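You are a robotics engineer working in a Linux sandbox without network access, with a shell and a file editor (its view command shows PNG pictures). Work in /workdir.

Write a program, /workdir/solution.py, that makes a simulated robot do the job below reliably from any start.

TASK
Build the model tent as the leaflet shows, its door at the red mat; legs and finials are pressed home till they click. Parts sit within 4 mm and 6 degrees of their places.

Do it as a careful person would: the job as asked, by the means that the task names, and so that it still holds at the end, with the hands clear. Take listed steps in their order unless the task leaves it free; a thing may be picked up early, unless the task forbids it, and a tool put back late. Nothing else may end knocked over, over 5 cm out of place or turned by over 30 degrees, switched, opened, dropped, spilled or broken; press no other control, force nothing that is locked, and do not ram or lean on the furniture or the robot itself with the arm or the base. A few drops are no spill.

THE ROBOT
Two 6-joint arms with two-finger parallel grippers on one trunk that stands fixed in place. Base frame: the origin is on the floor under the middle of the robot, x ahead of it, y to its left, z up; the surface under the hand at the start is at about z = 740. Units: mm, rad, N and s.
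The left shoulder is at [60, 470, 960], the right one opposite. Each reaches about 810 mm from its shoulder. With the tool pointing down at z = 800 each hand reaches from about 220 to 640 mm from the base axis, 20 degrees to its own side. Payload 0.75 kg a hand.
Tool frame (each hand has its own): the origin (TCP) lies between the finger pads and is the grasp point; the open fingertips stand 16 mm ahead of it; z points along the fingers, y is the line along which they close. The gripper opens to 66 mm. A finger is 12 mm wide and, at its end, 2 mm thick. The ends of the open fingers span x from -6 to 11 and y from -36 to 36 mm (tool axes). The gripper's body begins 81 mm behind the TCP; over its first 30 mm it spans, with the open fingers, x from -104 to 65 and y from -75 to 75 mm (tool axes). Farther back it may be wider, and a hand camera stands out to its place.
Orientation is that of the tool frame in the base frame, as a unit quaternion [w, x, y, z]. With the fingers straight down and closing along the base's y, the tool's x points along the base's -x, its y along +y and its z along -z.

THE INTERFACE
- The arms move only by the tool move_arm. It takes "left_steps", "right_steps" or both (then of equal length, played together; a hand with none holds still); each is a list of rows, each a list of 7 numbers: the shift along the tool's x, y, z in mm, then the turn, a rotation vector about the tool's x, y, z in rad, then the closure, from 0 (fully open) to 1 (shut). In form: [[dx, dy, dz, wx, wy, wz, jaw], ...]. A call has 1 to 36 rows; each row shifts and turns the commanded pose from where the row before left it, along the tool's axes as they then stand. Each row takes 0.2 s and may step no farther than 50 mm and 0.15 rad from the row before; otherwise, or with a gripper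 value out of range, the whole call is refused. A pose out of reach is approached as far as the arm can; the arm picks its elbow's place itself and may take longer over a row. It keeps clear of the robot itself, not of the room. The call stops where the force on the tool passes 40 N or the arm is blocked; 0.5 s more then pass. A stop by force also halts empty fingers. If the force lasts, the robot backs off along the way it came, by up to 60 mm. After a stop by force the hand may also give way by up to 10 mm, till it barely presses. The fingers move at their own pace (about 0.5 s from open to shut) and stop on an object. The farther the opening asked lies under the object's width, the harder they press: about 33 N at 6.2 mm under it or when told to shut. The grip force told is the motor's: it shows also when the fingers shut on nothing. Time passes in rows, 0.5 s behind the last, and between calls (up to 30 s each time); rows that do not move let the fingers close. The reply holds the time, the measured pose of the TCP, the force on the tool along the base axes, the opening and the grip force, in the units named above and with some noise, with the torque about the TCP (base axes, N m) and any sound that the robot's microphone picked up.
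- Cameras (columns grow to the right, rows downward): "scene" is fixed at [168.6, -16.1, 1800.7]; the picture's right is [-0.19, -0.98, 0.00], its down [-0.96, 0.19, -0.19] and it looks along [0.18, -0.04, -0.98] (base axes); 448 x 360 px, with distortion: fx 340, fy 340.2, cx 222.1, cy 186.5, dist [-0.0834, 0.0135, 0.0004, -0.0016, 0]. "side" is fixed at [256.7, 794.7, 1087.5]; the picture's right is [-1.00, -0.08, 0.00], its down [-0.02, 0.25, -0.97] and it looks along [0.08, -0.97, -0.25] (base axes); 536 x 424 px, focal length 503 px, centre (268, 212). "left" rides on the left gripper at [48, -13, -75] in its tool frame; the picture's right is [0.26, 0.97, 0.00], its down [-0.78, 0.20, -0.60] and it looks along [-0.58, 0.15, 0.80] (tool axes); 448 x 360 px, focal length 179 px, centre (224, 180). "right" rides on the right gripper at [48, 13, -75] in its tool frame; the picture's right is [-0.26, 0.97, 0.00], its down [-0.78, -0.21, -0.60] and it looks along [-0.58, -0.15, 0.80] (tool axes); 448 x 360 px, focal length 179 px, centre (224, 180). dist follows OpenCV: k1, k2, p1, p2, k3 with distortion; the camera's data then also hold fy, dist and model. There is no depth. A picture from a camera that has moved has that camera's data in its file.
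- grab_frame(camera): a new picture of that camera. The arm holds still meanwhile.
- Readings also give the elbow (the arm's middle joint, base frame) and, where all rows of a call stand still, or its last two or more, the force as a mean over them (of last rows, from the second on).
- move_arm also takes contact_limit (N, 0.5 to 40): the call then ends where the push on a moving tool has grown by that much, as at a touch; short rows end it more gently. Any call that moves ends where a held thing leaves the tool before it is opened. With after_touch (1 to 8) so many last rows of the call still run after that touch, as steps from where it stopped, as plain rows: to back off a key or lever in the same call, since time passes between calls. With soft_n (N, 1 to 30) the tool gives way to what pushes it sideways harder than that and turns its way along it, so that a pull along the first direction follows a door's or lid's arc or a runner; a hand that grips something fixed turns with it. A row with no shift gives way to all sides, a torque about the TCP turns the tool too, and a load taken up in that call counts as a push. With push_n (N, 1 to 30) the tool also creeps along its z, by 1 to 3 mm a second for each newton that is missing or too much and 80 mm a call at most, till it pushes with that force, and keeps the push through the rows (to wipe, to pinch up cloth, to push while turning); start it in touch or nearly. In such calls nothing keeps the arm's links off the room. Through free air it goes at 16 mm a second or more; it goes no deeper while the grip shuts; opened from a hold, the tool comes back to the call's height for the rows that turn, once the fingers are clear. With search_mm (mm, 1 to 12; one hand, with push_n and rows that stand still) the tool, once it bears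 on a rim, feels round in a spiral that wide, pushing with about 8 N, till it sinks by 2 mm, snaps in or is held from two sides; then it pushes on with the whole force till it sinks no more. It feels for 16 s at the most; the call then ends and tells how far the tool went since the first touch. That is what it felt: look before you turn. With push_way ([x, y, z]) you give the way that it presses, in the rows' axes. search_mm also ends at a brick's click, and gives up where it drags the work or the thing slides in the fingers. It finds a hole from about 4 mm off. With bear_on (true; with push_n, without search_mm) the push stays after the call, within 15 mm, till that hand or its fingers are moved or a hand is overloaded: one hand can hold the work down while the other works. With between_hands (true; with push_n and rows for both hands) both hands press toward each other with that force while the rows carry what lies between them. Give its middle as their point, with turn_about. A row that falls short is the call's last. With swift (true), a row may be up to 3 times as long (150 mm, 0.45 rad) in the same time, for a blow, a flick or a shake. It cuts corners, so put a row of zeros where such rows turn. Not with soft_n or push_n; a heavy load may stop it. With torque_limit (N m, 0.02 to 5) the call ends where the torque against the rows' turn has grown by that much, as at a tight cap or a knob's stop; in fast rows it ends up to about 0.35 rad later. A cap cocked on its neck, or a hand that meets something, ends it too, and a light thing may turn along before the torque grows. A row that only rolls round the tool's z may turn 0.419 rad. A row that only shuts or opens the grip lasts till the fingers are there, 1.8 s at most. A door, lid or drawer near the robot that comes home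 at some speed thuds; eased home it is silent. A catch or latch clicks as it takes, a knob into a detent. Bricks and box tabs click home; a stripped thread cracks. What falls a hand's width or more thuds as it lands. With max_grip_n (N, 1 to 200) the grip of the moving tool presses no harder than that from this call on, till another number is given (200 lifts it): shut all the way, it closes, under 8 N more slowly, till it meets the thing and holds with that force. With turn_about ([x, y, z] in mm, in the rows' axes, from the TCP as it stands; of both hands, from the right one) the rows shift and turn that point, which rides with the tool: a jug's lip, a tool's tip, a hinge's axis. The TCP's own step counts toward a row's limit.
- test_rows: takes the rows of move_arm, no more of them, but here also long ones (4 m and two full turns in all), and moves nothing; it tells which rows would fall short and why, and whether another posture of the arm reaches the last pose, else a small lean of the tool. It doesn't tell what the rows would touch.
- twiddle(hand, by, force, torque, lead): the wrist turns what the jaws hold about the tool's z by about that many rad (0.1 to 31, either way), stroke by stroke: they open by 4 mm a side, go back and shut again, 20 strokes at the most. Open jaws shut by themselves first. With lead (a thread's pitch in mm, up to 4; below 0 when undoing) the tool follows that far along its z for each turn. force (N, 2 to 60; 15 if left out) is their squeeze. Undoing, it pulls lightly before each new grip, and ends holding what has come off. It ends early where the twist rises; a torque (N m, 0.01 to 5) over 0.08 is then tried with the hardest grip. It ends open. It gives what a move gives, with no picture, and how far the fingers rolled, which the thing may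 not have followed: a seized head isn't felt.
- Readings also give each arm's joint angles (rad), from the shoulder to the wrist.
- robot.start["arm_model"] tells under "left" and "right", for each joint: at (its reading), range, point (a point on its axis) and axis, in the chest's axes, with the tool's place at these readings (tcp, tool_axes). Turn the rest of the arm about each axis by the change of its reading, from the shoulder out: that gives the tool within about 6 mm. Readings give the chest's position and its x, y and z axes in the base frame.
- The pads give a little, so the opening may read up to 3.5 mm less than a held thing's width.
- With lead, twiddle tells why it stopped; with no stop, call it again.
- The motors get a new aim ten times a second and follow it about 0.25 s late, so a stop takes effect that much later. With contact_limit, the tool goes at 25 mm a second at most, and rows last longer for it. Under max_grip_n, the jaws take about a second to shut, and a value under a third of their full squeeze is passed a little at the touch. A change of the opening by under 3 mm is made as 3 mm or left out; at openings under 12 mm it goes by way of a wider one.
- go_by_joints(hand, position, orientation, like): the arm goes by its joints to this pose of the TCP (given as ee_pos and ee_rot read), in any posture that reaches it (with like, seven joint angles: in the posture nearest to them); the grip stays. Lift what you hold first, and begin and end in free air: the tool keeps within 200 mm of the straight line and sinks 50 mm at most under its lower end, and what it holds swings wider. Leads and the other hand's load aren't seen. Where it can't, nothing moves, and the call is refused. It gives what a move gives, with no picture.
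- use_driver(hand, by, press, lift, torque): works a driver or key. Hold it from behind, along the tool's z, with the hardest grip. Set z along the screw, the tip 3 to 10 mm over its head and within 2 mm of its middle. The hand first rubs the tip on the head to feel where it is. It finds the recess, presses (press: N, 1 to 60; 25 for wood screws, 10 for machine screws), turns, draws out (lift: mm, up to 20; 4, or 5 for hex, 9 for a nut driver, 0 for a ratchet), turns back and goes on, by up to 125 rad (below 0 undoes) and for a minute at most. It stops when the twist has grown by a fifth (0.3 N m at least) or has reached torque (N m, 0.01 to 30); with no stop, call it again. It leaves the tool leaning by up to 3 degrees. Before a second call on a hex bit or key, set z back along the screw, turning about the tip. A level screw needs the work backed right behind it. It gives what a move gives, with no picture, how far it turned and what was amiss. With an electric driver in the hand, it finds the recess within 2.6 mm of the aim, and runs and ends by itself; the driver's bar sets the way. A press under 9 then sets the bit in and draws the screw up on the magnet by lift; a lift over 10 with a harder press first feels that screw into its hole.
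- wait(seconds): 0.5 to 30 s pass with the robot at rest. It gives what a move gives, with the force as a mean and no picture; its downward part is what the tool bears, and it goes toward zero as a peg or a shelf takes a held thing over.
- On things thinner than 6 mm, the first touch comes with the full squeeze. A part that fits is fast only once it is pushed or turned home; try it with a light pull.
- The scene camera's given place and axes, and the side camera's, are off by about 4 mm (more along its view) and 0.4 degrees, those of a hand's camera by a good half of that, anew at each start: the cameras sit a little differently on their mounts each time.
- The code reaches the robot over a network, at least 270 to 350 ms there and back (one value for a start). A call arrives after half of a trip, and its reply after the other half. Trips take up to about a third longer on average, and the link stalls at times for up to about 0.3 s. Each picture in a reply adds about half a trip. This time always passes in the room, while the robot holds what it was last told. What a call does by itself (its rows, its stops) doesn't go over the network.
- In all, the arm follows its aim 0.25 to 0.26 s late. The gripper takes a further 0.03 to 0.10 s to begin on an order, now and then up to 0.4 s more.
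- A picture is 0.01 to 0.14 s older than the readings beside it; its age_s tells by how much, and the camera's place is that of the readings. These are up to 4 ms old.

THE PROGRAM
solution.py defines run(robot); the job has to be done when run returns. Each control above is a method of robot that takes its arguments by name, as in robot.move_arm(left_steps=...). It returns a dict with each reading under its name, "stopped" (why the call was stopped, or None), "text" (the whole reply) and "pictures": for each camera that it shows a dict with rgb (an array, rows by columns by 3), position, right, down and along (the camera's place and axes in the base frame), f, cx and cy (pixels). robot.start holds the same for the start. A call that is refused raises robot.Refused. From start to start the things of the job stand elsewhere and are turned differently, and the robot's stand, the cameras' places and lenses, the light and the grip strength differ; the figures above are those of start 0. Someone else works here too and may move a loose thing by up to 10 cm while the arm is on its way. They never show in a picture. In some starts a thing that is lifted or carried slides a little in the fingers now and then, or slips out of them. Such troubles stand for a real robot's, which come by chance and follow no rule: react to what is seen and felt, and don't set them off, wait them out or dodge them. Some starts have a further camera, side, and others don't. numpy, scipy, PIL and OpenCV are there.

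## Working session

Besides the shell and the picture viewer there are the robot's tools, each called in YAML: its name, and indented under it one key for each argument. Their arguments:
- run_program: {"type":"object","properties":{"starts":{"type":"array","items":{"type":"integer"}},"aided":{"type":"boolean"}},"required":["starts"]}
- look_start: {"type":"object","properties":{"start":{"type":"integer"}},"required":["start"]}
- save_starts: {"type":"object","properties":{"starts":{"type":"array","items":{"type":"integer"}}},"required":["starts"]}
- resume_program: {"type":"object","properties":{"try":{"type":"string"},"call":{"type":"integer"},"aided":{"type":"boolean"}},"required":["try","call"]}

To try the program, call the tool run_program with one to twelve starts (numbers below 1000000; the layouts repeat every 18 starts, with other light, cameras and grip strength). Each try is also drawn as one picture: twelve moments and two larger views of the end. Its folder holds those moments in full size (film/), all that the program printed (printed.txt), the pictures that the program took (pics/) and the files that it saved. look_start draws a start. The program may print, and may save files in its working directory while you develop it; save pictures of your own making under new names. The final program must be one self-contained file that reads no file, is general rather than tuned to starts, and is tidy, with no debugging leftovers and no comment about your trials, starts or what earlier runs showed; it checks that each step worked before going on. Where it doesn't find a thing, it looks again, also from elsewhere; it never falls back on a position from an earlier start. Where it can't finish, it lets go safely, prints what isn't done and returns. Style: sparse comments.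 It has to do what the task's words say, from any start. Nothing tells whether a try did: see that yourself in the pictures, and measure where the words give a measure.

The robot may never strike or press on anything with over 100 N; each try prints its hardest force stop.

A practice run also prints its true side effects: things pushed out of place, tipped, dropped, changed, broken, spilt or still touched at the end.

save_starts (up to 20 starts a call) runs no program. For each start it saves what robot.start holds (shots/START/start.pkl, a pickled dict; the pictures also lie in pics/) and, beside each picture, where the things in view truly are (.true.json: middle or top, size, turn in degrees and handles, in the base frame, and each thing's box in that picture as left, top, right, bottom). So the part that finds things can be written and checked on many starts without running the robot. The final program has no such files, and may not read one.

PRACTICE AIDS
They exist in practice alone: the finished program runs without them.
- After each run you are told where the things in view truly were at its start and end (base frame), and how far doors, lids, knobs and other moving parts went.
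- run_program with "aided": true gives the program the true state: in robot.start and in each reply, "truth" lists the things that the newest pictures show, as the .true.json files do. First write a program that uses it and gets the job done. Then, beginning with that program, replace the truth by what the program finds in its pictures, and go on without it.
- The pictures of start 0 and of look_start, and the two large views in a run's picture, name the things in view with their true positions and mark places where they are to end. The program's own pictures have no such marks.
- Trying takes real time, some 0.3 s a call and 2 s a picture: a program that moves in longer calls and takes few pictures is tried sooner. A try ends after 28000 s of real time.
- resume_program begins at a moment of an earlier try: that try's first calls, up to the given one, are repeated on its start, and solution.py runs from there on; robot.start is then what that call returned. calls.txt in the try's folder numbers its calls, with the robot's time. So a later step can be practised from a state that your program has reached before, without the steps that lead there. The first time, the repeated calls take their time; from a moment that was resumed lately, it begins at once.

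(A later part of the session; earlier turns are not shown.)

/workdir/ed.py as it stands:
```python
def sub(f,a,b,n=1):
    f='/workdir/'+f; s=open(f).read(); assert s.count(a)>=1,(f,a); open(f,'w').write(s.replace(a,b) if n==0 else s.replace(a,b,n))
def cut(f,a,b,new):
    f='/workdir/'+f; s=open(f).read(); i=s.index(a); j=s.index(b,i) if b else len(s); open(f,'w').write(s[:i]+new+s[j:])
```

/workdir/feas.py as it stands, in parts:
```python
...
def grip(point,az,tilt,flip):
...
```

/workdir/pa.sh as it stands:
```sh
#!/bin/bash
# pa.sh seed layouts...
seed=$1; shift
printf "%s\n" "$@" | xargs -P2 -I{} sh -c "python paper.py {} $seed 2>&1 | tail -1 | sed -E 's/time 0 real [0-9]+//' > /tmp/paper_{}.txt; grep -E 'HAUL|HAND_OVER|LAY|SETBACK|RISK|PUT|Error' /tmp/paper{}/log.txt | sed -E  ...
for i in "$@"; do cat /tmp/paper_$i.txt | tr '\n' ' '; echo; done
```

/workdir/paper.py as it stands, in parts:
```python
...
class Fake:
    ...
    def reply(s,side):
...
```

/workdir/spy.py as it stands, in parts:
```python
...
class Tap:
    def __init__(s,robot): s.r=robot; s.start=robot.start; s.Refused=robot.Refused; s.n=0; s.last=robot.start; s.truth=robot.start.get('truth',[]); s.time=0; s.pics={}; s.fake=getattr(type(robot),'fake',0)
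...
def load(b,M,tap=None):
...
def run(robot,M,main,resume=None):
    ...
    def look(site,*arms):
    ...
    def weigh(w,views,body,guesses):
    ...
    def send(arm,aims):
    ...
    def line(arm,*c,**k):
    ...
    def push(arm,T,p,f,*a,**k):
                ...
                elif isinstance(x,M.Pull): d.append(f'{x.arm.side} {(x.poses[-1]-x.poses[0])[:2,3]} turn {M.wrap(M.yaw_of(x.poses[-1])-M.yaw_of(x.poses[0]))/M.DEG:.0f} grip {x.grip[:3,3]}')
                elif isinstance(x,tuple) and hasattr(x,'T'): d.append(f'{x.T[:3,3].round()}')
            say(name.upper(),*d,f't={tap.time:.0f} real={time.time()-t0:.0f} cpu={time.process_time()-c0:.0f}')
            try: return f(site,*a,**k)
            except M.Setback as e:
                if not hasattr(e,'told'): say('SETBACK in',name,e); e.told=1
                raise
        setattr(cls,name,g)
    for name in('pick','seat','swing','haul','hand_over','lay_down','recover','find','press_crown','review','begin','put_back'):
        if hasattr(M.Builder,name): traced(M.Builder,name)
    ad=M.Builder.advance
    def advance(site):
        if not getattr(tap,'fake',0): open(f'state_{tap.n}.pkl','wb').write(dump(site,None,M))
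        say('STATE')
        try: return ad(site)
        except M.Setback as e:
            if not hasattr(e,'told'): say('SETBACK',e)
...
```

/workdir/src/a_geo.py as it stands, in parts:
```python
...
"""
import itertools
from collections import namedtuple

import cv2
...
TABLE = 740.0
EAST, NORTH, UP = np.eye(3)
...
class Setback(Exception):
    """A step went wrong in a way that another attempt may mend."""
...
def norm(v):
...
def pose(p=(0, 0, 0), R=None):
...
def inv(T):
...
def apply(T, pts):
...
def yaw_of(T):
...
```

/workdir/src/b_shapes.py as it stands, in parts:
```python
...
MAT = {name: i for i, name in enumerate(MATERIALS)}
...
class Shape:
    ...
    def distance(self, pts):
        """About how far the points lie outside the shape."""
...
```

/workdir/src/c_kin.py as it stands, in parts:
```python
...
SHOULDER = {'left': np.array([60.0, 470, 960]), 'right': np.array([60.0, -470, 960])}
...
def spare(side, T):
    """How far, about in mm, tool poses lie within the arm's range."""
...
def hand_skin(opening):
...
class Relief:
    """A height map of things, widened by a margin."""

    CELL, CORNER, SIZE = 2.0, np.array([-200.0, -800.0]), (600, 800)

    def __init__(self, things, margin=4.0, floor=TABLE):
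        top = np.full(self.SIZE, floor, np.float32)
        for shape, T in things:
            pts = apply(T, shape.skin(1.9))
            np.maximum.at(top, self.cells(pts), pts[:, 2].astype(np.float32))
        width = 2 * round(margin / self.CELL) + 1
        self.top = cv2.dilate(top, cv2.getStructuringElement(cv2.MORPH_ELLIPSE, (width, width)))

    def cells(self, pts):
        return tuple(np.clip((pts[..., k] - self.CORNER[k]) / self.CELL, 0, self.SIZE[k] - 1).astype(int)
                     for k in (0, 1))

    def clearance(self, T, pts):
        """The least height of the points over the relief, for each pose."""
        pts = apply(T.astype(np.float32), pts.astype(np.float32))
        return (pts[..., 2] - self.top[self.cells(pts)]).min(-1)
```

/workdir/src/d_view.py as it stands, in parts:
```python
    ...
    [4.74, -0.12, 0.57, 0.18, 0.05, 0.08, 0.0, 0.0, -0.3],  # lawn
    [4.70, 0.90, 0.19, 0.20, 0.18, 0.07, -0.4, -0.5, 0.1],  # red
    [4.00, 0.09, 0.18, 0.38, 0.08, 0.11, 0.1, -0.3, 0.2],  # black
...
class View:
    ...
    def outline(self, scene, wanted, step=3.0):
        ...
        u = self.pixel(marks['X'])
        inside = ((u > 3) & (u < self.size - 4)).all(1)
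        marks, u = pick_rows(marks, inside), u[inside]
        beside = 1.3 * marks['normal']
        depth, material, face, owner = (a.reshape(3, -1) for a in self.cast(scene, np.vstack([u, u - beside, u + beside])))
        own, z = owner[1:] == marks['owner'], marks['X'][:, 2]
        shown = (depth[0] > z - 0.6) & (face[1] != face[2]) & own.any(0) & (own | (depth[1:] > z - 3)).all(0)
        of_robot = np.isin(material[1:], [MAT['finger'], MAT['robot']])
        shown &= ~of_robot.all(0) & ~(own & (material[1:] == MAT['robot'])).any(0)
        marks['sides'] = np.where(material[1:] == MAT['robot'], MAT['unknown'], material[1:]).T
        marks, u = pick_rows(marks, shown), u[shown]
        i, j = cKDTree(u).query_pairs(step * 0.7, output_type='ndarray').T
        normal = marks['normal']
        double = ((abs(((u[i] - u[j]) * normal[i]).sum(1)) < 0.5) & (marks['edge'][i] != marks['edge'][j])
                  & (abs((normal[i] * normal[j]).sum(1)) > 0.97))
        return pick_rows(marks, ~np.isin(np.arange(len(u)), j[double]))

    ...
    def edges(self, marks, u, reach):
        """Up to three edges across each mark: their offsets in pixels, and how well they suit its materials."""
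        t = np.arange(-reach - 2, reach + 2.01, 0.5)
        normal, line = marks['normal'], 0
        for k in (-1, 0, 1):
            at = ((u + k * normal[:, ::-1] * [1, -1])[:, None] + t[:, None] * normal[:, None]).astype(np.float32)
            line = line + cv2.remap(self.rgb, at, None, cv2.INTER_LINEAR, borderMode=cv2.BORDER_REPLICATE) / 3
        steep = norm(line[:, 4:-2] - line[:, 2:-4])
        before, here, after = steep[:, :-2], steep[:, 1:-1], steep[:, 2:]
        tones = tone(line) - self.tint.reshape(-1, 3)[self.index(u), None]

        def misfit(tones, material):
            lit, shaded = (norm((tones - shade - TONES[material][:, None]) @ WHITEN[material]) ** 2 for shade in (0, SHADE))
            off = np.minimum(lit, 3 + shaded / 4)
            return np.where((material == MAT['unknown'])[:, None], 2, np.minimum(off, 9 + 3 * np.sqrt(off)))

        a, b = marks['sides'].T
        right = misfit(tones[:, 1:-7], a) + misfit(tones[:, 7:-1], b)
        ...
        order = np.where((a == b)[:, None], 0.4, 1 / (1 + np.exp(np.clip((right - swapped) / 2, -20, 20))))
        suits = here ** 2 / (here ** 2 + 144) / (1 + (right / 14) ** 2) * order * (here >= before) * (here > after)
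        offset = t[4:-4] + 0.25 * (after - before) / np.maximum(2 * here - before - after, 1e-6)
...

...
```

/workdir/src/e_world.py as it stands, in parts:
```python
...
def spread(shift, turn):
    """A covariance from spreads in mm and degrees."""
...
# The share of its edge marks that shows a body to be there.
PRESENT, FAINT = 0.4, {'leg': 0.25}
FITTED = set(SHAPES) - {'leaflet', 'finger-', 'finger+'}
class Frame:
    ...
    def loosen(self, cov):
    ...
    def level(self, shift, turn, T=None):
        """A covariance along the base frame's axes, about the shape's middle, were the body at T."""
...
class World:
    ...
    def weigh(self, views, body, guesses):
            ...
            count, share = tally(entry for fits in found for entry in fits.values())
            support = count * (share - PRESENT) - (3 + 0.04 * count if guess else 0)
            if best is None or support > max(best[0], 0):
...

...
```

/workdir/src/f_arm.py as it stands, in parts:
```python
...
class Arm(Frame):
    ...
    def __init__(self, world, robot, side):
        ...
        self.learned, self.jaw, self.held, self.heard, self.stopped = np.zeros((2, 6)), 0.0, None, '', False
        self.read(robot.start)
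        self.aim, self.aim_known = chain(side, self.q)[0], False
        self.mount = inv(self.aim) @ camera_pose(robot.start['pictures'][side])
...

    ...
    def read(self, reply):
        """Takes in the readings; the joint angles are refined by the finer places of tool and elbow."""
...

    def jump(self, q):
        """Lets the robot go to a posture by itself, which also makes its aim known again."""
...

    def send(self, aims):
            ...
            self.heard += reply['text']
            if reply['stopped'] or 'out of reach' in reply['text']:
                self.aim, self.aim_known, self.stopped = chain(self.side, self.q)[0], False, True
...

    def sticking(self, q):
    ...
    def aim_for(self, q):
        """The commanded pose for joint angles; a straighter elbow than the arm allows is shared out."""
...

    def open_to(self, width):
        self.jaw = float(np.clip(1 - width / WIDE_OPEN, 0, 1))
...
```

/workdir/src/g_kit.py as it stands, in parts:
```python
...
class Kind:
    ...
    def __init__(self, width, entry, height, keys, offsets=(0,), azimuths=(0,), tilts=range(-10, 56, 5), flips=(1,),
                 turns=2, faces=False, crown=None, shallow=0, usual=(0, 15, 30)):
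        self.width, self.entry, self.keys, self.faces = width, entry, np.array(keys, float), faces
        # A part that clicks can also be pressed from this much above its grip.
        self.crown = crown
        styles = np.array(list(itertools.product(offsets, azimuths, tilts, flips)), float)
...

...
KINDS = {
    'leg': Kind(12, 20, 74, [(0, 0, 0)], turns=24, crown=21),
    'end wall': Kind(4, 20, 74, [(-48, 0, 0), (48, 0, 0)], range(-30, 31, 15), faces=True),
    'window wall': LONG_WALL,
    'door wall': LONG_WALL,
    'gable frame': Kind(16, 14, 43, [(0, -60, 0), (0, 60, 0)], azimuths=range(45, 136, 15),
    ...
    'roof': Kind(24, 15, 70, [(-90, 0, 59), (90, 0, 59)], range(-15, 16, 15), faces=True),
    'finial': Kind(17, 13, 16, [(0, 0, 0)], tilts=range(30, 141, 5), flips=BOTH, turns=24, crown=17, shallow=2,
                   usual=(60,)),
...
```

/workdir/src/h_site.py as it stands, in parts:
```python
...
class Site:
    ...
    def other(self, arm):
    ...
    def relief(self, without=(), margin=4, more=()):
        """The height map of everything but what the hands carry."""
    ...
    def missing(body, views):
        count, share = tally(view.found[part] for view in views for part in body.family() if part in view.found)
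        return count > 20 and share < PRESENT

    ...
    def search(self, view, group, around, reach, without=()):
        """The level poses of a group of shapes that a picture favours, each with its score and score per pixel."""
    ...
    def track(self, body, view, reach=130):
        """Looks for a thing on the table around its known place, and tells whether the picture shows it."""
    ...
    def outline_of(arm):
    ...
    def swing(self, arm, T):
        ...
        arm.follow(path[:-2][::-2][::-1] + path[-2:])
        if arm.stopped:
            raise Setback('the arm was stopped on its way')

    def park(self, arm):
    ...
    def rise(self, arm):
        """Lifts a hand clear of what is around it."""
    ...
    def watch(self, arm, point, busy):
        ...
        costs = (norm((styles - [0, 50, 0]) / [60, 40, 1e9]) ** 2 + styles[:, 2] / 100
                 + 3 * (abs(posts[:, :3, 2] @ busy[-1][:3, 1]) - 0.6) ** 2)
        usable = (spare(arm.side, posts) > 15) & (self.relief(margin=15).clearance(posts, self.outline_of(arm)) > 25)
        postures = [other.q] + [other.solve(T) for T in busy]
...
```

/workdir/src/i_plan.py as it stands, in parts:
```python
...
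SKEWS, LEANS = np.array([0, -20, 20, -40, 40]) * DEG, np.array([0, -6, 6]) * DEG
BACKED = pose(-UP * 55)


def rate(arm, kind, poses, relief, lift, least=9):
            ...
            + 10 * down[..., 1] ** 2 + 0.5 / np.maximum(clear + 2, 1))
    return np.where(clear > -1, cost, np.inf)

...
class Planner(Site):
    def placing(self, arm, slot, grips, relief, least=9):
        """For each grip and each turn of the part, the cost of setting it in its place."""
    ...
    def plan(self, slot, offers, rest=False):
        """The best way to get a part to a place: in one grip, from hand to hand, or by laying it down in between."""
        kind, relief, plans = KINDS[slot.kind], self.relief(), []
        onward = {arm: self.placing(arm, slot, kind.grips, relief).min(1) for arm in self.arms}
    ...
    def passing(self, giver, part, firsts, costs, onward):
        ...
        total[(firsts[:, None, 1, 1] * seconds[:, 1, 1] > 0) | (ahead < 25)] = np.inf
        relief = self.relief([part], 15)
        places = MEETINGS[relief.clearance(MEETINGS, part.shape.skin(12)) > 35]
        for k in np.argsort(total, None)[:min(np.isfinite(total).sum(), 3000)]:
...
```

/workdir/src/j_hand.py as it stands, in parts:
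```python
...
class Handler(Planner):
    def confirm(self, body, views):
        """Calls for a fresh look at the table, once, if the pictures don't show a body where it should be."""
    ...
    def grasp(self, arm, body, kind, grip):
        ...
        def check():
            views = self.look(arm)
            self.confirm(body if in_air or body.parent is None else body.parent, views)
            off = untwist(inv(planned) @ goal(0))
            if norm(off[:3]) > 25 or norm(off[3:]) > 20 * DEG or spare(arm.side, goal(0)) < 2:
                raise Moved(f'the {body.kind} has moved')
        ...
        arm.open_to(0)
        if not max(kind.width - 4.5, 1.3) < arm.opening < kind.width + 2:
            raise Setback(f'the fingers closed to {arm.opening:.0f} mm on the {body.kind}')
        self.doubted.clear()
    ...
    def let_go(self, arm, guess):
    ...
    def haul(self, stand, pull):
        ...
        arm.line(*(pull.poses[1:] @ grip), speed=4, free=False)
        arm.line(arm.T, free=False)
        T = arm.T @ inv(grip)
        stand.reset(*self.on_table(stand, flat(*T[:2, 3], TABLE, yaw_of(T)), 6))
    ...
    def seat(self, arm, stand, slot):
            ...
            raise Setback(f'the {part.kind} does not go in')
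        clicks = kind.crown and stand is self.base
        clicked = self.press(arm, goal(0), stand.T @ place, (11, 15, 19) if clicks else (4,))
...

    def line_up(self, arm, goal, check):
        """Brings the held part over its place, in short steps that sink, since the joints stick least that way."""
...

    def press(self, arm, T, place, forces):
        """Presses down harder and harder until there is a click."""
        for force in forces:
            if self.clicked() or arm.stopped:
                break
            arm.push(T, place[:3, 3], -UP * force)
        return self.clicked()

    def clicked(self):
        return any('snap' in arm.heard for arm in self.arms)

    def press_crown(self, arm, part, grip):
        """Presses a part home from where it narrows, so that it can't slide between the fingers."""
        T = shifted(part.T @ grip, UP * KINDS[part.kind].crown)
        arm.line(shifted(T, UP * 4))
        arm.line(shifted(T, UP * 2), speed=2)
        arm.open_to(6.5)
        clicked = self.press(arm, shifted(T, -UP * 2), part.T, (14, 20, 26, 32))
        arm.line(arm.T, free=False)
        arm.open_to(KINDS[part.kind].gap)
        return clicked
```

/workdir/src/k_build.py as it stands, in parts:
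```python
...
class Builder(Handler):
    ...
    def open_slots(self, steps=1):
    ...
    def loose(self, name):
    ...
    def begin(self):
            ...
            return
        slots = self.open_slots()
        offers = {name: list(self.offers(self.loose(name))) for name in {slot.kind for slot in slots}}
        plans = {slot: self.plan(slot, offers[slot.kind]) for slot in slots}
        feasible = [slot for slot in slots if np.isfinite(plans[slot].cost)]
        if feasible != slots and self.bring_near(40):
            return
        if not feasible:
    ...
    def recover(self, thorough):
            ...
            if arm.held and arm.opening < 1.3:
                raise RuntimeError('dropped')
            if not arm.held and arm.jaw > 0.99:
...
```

View /workdir/v/a.png

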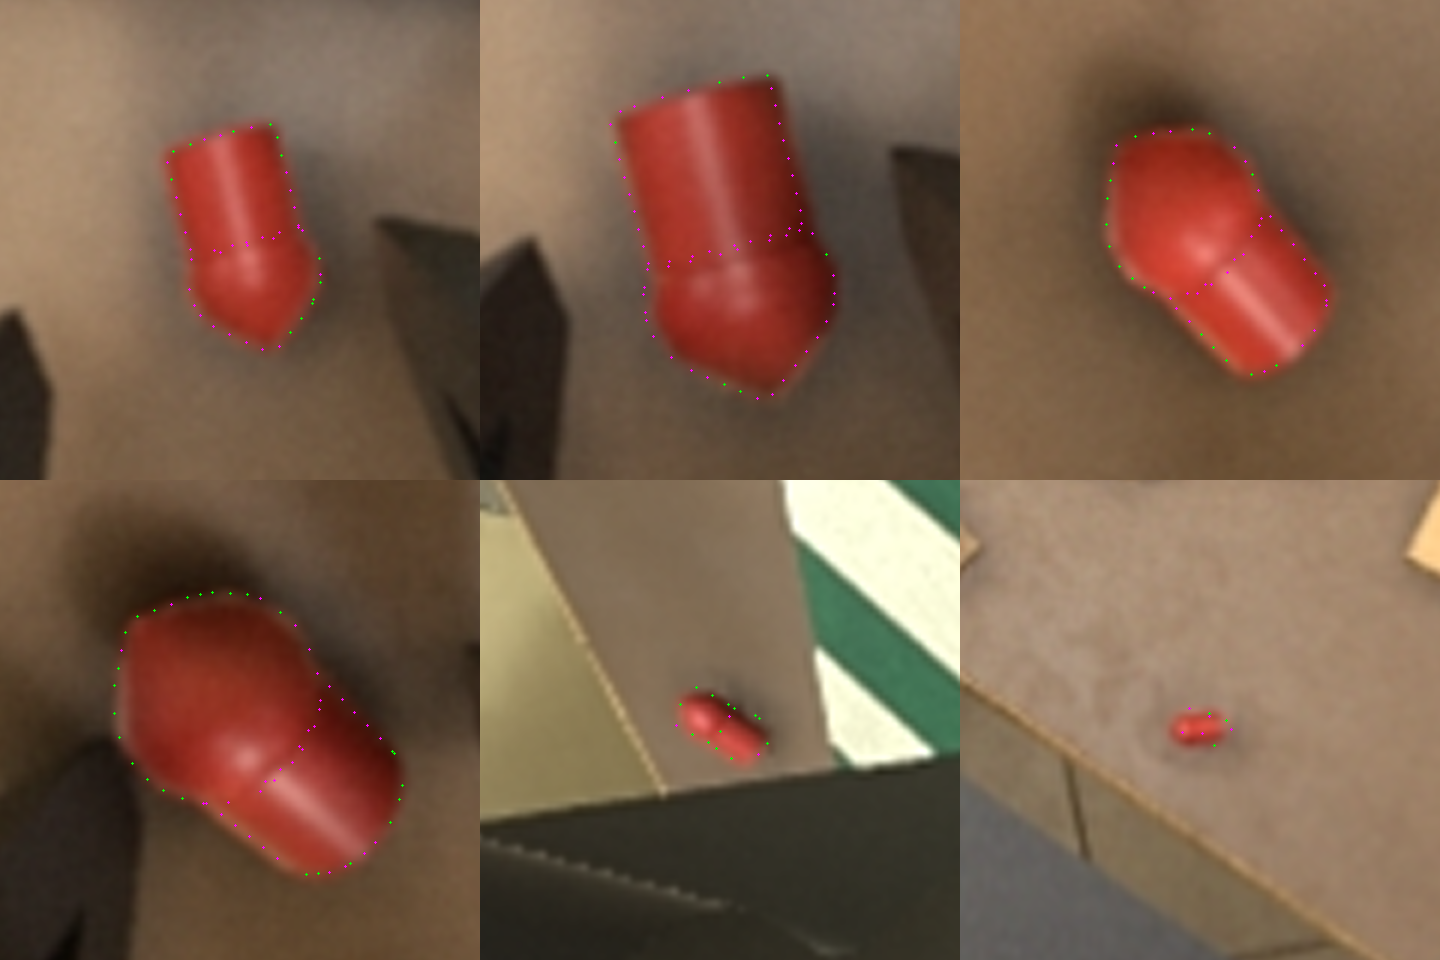

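```bash
cd /workdir; python - <<'E'
from ed import *
# body in the relief
sub('src/c_kin.py','''    """A height map of things, widened by a margin."""
''','''    """A height map of things and of the robot's own slab and pedestals, widened by a margin."""
''')
sub('src/c_kin.py','''    def __init__(self, things, margin=4.0, floor=TABLE):
        top = np.full(self.SIZE, floor, np.float32)
''','''    def __init__(self, things, margin=4.0):
        top = np.full(self.SIZE, TABLE, np.float32)
''')
sub('src/c_kin.py','''(width, width)))
''','''(width, width)))
        self.top[:self.cells(EAST * 192)[0]] = 852
        for shoulder in SHOULDER.values():
            cv2.circle(self.top, [int(k) for k in self.cells(shoulder)[::-1]], int(150 / self.CELL), 950, -1)
''')
# vision
sub('src/d_view.py',"[4.70, 0.90, 0.19, 0.20, 0.18, 0.07, -0.4, -0.5, 0.1],  # red","[4.55, 0.93, 0.19, 0.30, 0.16, 0.07, -0.4, -0.55, 0.3],  # red")
sub('src/d_view.py',"        shown &= ~of_robot.all(0) & ~(own","        shown &= ~(material[1:] == MAT['red']).all(0)\n        shown &= ~of_robot.all(0) & ~(own")
sub('src/d_view.py',"""        suits = here ** 2 / (here ** 2 + 144) /""","""        faint = 12 * np.clip(line[:, 4:-4].mean(2) / 110, 0.55, 1)
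        suits = here ** 2 / (here ** 2 + faint ** 2) /""")
sub('src/e_world.py',"PRESENT, FAINT = 0.4, {'leg': 0.25}","PRESENT, FAINT = 0.4, {'leg': 0.3, 'finial': 0.3}")
sub('src/e_world.py',"support = count * (share - PRESENT) -","support = count * (share - FAINT.get(body.kind, PRESENT)) -")
sub('src/h_site.py',"return count > 20 and share < PRESENT","return count > 20 and share < FAINT.get(body.kind, PRESENT)")
# stops
sub('src/f_arm.py',"if reply['stopped'] or 'out of reach' in reply['text']:","if reply['stopped'] or re.search(r'short by (?!0\\.0 mm)', reply['text']):")
sub('src/a_geo.py',"import itertools\n","import itertools\nimport re\n")
sub('src/f_arm.py',"""        self.read(robot.start)
""","""        self.shunned, self.goal = [], None
        self.read(robot.start)
""")
sub('src/i_plan.py',"""    return np.where(clear > -1, cost, np.inf)""","""    return np.where(clear > -1, cost + arm.dislike(poses), np.inf)""")
sub('src/f_arm.py',"""    def jump(self, q):""","""    def dislike(self, poses):
        \"\"\"A cost for being like the poses at which something has gone wrong.\"\"\"
        return sum(1.5 * np.exp(-(((poses - T)[..., :3, :] / [0.3, 0.3, 0.3, 50]) ** 2).sum((-1, -2))) for T in self.shunned)

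    def jump(self, q):""")
sub('src/h_site.py',"+ 3 * (abs(posts[:, :3, 2] @ busy[-1][:3, 1]) - 0.6) ** 2)","+ 3 * (abs(posts[:, :3, 2] @ busy[-1][:3, 1]) - 0.6) ** 2 + arm.dislike(posts))")
sub('src/h_site.py',"""        if arm.stopped:
            raise Setback('the arm was stopped on its way')""","""        if arm.stopped:
            arm.shunned.append(T)
            raise Setback('the arm was stopped on its way')""")
sub('src/f_arm.py',"self.shunned, self.goal = [], None","self.shunned = []")
sub('src/j_hand.py',"""                if arm.stopped:
                    raise Setback('the hand met something')""","""                if arm.stopped:
                    arm.shunned.append(planned)
                    raise Setback('the hand met something')""")
sub('src/j_hand.py',"""        if not max(kind.width - 4.5, 1.3) < arm.opening < kind.width + 2:
""","""        if not max(kind.width - 3.2, 1.3) < arm.opening < kind.width + 2:
            arm.shunned.append(planned)
""")
sub('src/j_hand.py',"""            views = self.look(arm)
            self.confirm(body if""","""            views = self.look(arm)
            if body.parent is None and not kind.faces:
                self.track(body, views[0], 24)
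            self.confirm(body if""")
cut('src/j_hand.py',"        clicks = kind.crown and stand","    def line_up(","""        clicks = kind.top and stand is self.base
        clicked = self.press(arm, goal(0), stand.T @ place, (11, 14, 17, 20) if clicks else (4,))
        T = goal(0)
        self.let_go(arm, (stand, stand.T @ place, spread((0.7, 0.7, 1), 0.7)))
        stand.loosen(stand.level((0.7, 0.7, 0), (0, 0, 0.3)))
        self.rise(arm)
        self.world.weigh(self.look(watcher, arm), part, [(stand, part.T, spread(3, 4))])
        self.doubted.clear()
        upright = norm(apply(part.local, kind.keys) - apply(place, kind.keys)).max() < 3.5 and part.local[2, 2] > 0.996
        if clicks and not clicked and upright:
            clicked = self.press_top(arm, part, T[:3, :3])
        return clicked if clicks else upright

""")
cut('src/j_hand.py',"    def press(self",None,'''    def press(self, arm, T, place, forces):
        """Presses down harder and harder until there is a click or the fingers slide, then eases off."""
        for force in forces:
            if self.clicked() or arm.stopped or (T - arm.T)[2, 3] > 3:
                break
            arm.push(T, place[:3, 3], -UP * force)
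        arm.ease_off()
        return self.clicked()

    def clicked(self):
        return any('snap' in arm.heard for arm in self.arms)

    def press_top(self, arm, part, R):
        """Presses a part home with the shut fingertips, where it would slide between them."""
        tip = np.array([3.2 - np.clip(15 * R[2, 0], -4.5, 4.5), 0, 15.2])

        def goal(height):
            return pose(apply(part.T, UP * KINDS[part.kind].top) + UP * height, R) @ pose(-tip)

        for _ in range(3):
            arm.line(goal(16))
            arm.open_to(0)
            for height in (11, 7, 3):
                self.look(self.other(arm), arm)
                arm.line(goal(height), speed=4)
            arm.line(goal(0), speed=3, free=False)
            clicked = self.press(arm, goal(0), part.T, (14, 20, 26, 32))
            arm.line(goal(16))
            if clicked:
                break
        arm.open_to(KINDS[part.kind].gap)
        return clicked
''')
sub('src/f_arm.py',"""    def open_to(self, width):""","""    def ease_off(self):
        \"\"\"Takes the aim back to where the hand is, so that it won't spring when it lets go.\"\"\"
        self.send([self.aim_for(self.q + self.sticking(self.q).mean(0))] * 2)

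    def open_to(self, width):""")
sub('src/j_hand.py',"        arm.line(arm.T, free=False)\n        T = arm.T @ inv(grip)","        arm.ease_off()\n        T = arm.T @ inv(grip)")
sub('src/g_kit.py',"crown=None, shallow","top=None, shallow")
sub('src/g_kit.py',"""        # A part that clicks can also be pressed from this much above its grip.
        self.crown = crown""","""        # A part that clicks can also be pressed on its top, at this height.
        self.top = top""")
sub('src/g_kit.py',"crown=21","top=100"); sub('src/g_kit.py',"crown=17","top=26.5")
sub('src/i_plan.py',"kind, relief, plans = KINDS[slot.kind], self.relief(), []","kind, plans = KINDS[slot.kind], []\n        relief = self.relief([part for _, part, _, _ in offers if part.parent is self.base])")
sub('src/k_build.py',"""        slots = self.open_slots()
        offers = {name: list(self.offers(self.loose(name))) for name in {slot.kind for slot in slots}}
""","""        slots = self.open_slots()
        parts = [part for name in {slot.kind for slot in slots} for part in self.loose(name)]
        if any(part.parent is self.base for part in parts):
            slots, parts = [self.slot], [part for part in parts if part.parent is self.base]
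        offers = {slot.kind: list(self.offers([part for part in parts if part.kind == slot.kind])) for slot in slots}
""")
sub('src/k_build.py',"""        offers = {slot.kind: list(self.offers([part for part in parts if part.kind == slot.kind])) for slot in slots}
""","""        offers = {name: list(self.offers([part for part in parts if part.kind == name]))
                  for name in {slot.kind for slot in slots}}
""")
sub('src/k_build.py',"""                raise RuntimeError('dropped')""","""                self.look(arm), self.look(self.other(arm)), self.look()
                raise RuntimeError('dropped')""")
sub('spy.py',"'press_crown'","'press_top'")
E
python /tmp/d5.py; ./pa.sh 0 $(seq 0 17)
```

```text
539 [(930, -44, np.float32(0.98)), (926, -44, np.float32(0.98)), (883, 136, np.float32(0.93))]
    [(35, np.float64(0.46827719953843044))]    [(35, np.float64(0.4796306504803538))]    [(31, np.float64(0.2417940740800517))]
543 [(2042, -47, np.float64(1.05)), (2033, -50, np.float64(1.05)), (1786, 133, np.float64(0.91))]
    [(48, np.float64(0.4909458183928214))]    [(47, np.float64(0.4922885216936343))]    [(50, np.float64(0.2513045994159617))]
573 [(1283, -59, np.float64(1.0)), (1280, -58, np.float64(0.99)), (1266, 122, np.float64(0.94))]
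    [(40, np.float64(0.4590742489618636))]    [(38, np.float64(0.4803925434601946))]    [(39, np.float64(0.29482394036036563))]
577 [(1965, -56, np.float64(1.01)), (1947, 125, np.float64(0.98)), (1600, -56, np.float64(0.88))]
    [(46, np.float64(0.5386561597590717))]    [(51, np.float64(0.3452533411521815))]    [(47, np.float64(0.5345909705491306))]
428 [(141, 133, np.float32(0.56)), (140, 130, np.float32(0.56)), (129, -47, np.float32(0.53))]
    [(16, np.float64(0.6196339791372201))]    [(15, np.float64(0.5726988169688069))]    [(17, np.float64(0.5241232527482104))]
450 [(31, -65, np.float32(0.24)), (28, 152, np.float32(0.22)), (24, 115, np.float32(0.2))]
    []    []    []
0 left 0 risks 0 calls 279  cpu 16 LAY_DOWN right [ 353. -308. 747.] tilt95;
1 left 0 risks 0 calls 287  cpu 26 HAND_OVER right [380. -90. 800.];
2 left 0 risks 0 calls 302  cpu 26 HAUL base left [-40. 20.] turn -15;HAND_OVER right [380. -90. 800.];
3 left 0 risks 0 calls 301  cpu 27 HAUL base left [-30. 60.] turn 0;HAND_OVER right [380. -90. 800.];HAND_OVER right [440. 0. 850.];
4 left 0 risks 0 calls 299  cpu 24 HAUL base right [-50. 40.] turn -45;HAND_OVER right [260. -90. 850.];
5 left 0 risks 0 calls 288  cpu 15 HAND_OVER left [440. 90. 850.];
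6 left 7 risks 0 calls 143  cpu 65 HAUL base left [-80. 40.] turn -30;SETBACK in begin no;
7 left 0 risks 0 calls 284  cpu 21 HAND_OVER right [380. -90. 800.];
8 left 0 risks 0 calls 293  cpu 16 HAUL base left [-80. 40.] turn -75;HAND_OVER right [380. 0. 900.];
9 left 0 risks 0 calls 286  cpu 24 HAND_OVER right [380. -90. 800.];
10 left 0 risks 0 calls 282  cpu 17 HAND_OVER right [380. -90. 800.];
11 left 0 risks 0 calls 302  cpu 25 HAUL base left [-40. 40.] turn 0;HAUL wall holder right [-20. 0.] turn -15;HAND_OVER right [440. 0. 850.];
12 left 0 risks 0 calls 283  cpu 15 HAND_OVER left [440. 90. 850.];
13 left 0 risks 0 calls 283  cpu 23 HAND_OVER right [440. 0. 850.];
14 left 0 risks 0 calls 274  cpu 17 
15 left 0 risks 0 calls 273  cpu 16 
16 left 0 risks 1 calls 305  cpu 28 HAUL base left [-40. 20.] turn 0;HAND_OVER right [380. -90. 800.];RISK clear -14 apart 53 spare 58;HAND_OVER right [380. 0. 900.];
17 left 0 risks 0 calls 349  cpu 31 HAUL base left [-70. 60.] turn 90;HAND_OVER right [380. -90. 800.];HAND_OVER right [380. -90. 850.];HAND_OVER right [260. -90. 900.];LAY_DOWN right [273. -52. 747.] tilt95;LAY_DOWN right [372. -87. 747.] tilt95;
```

```bash
cd /workdir; python - <<'E'
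from ed import *
sub('src/e_world.py',"- (3 + 0.04 * count if guess else 0)","- ((1 if body.kind == 'finial' else 3 + 0.04 * count) if guess else 0)")
sub('src/e_world.py',"            support = count * (share - FAINT.get(body.kind, PRESENT)) - ((1 if body.kind == 'finial' else 3 + 0.04 * count) if guess else 0)\n","            doubt = 0 if guess is None else 1.5 if body.kind == 'finial' else 3 + 0.04 * count\n            support = count * (share - FAINT.get(body.kind, PRESENT)) - doubt\n")
E
grep -B4 -A3 RISK /tmp/paper16/log.txt | sed -E 's/ t=.*//; s/ miss.*//; s/ +/ /g' | cut -c1-100; cat > /tmp/d1.py <<'E'
import sys; sys.path.insert(0,'/workdir/src'); sys.path.insert(0,'/workdir')
import spy, k_build as M
from k_build import *
for i in (6,):
    b=spy.load(open(f'/tmp/paper{i}/end.pkl','rb').read(),M)
    slot=b.open_slots()[0]; kind=KINDS[slot.kind]; part=b.loose(slot.kind)[0]; print(i,slot,part.T[:3,3],(b.base.T@slot.T)[:3,3], yaw_of(b.base.T)/DEG)
    rel=b.relief()
    onward={arm:b.placing(arm,slot,kind.grips,rel).min(1) for arm in b.arms}
    for arm,part,grips,costs in b.offers([part]):
        print(arm.side,'take',costs.min(),'onward',onward[arm].min(), 'spare take',spare(arm.side,part.T@grips).max(),'put',spare(arm.side,b.base.T@slot.T@grips).max())
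        print(np.isfinite(costs).sum(),np.isfinite(onward[arm]).sum())
b,a,P=spy.load(open(f'/tmp/paper16/risk.pkl','rb').read(),M)
rel=b.relief(margin=0); sk=hand_skin(a.opening); 
for T in P:
    X=apply(T,sk); c=X[:,2]-rel.top[rel.cells(X)]; k=c.argmin()
    if c[k]<0: print(c[k],sk[k],X[k],apply(inv(b.base.T),X[k]),a.held and a.held.kind)
E
python /tmp/d1.py
```

```text
 106 STATE
 106 SEAT left base [-90. 0. 15.] tilt180
 106 SWING left [438. 101. 877.] tilt30
 107 SWING right [445. -22. 839.] tilt65
 107 RISK clear -14 apart 53 spare 58
 109 look s: | 
 110 line [ 0. 15. -6.]
 110 look s: | 
6 Slot(kind='door wall', x=0, y=-60, z=15, yaw=0) [ 476. -189.  750.] [470.3 103.5 755. ] 144.0
left take 1.9497285025487785 onward 0.09708556343760637 spare take 30.154667603447024 put 94.41371514146357
5 56
right take 0.09507421744773761 onward inf spare take 97.26033744664488 put -75.5658435645928
558 0
-6.3387832797735655 [ 17.3  14.1 -29.9] [431.7 -64.3 847.7] [ 86.1 -56.7 107.7] None
-10.41014029556402 [ 19.4  15.  -40.3] [428.4 -70.2 844.6] [ 91.2 -61.1 104.6] None
-14.135079833607165 [ 19.4  15.  -40.3] [426.6 -65.9 838.9] [ 86.7 -62.   98.9] None
```

```bash
cd /workdir; python - <<'E'
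from ed import *
sub('src/i_plan.py',"""        relief = self.relief([part], 15)
""","""        i, j = np.nonzero(np.isfinite(total))
        total[i, j] += np.where(SHAPES['palm'].distance(apply(inv(firsts)[i] @ seconds[j], BULGE)).min(1) < 12, np.inf, 0)
        relief = self.relief([part], 15)
""")
sub('src/i_plan.py',"BACKED = pose(-UP * 55)","BACKED = pose(-UP * 55)\nBULGE = np.array(box((-104, -70, -30), (0,), (-84, -112, -140)))")
sub('src/h_site.py',"""        usable = (spare(arm.side, posts) > 15) & (self.relief(margin=15).clearance(posts, self.outline_of(arm)) > 25)""","""        pts = np.vstack([hand_skin(WIDE_OPEN), hand_skin(10)])
        usable = (spare(arm.side, posts) > 15) & (self.relief(margin=15).clearance(posts, pts) > 20)""")
E
./pa.sh 0 6 16 1 5; (for i in $(seq 200); do free -m | awk '/Mem/{print $3}'; sleep 10; done > /tmp/mem.txt &)
```

```text
6 left 0 risks 0 calls 301  cpu 15 HAUL base left [-80. 40.] turn -30;HAND_OVER right [260. -90. 850.];HAND_OVER right [440. 0. 900.];
16 left 0 risks 0 calls 305  cpu 17 HAUL base left [-40. 20.] turn 0;HAND_OVER right [380. -90. 800.];HAND_OVER right [380. 0. 900.];
1 left 0 risks 0 calls 287  cpu 18 HAND_OVER right [380. -90. 800.];
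5 left 0 risks 0 calls 288  cpu 14 HAND_OVER left [440. 90. 850.];
```

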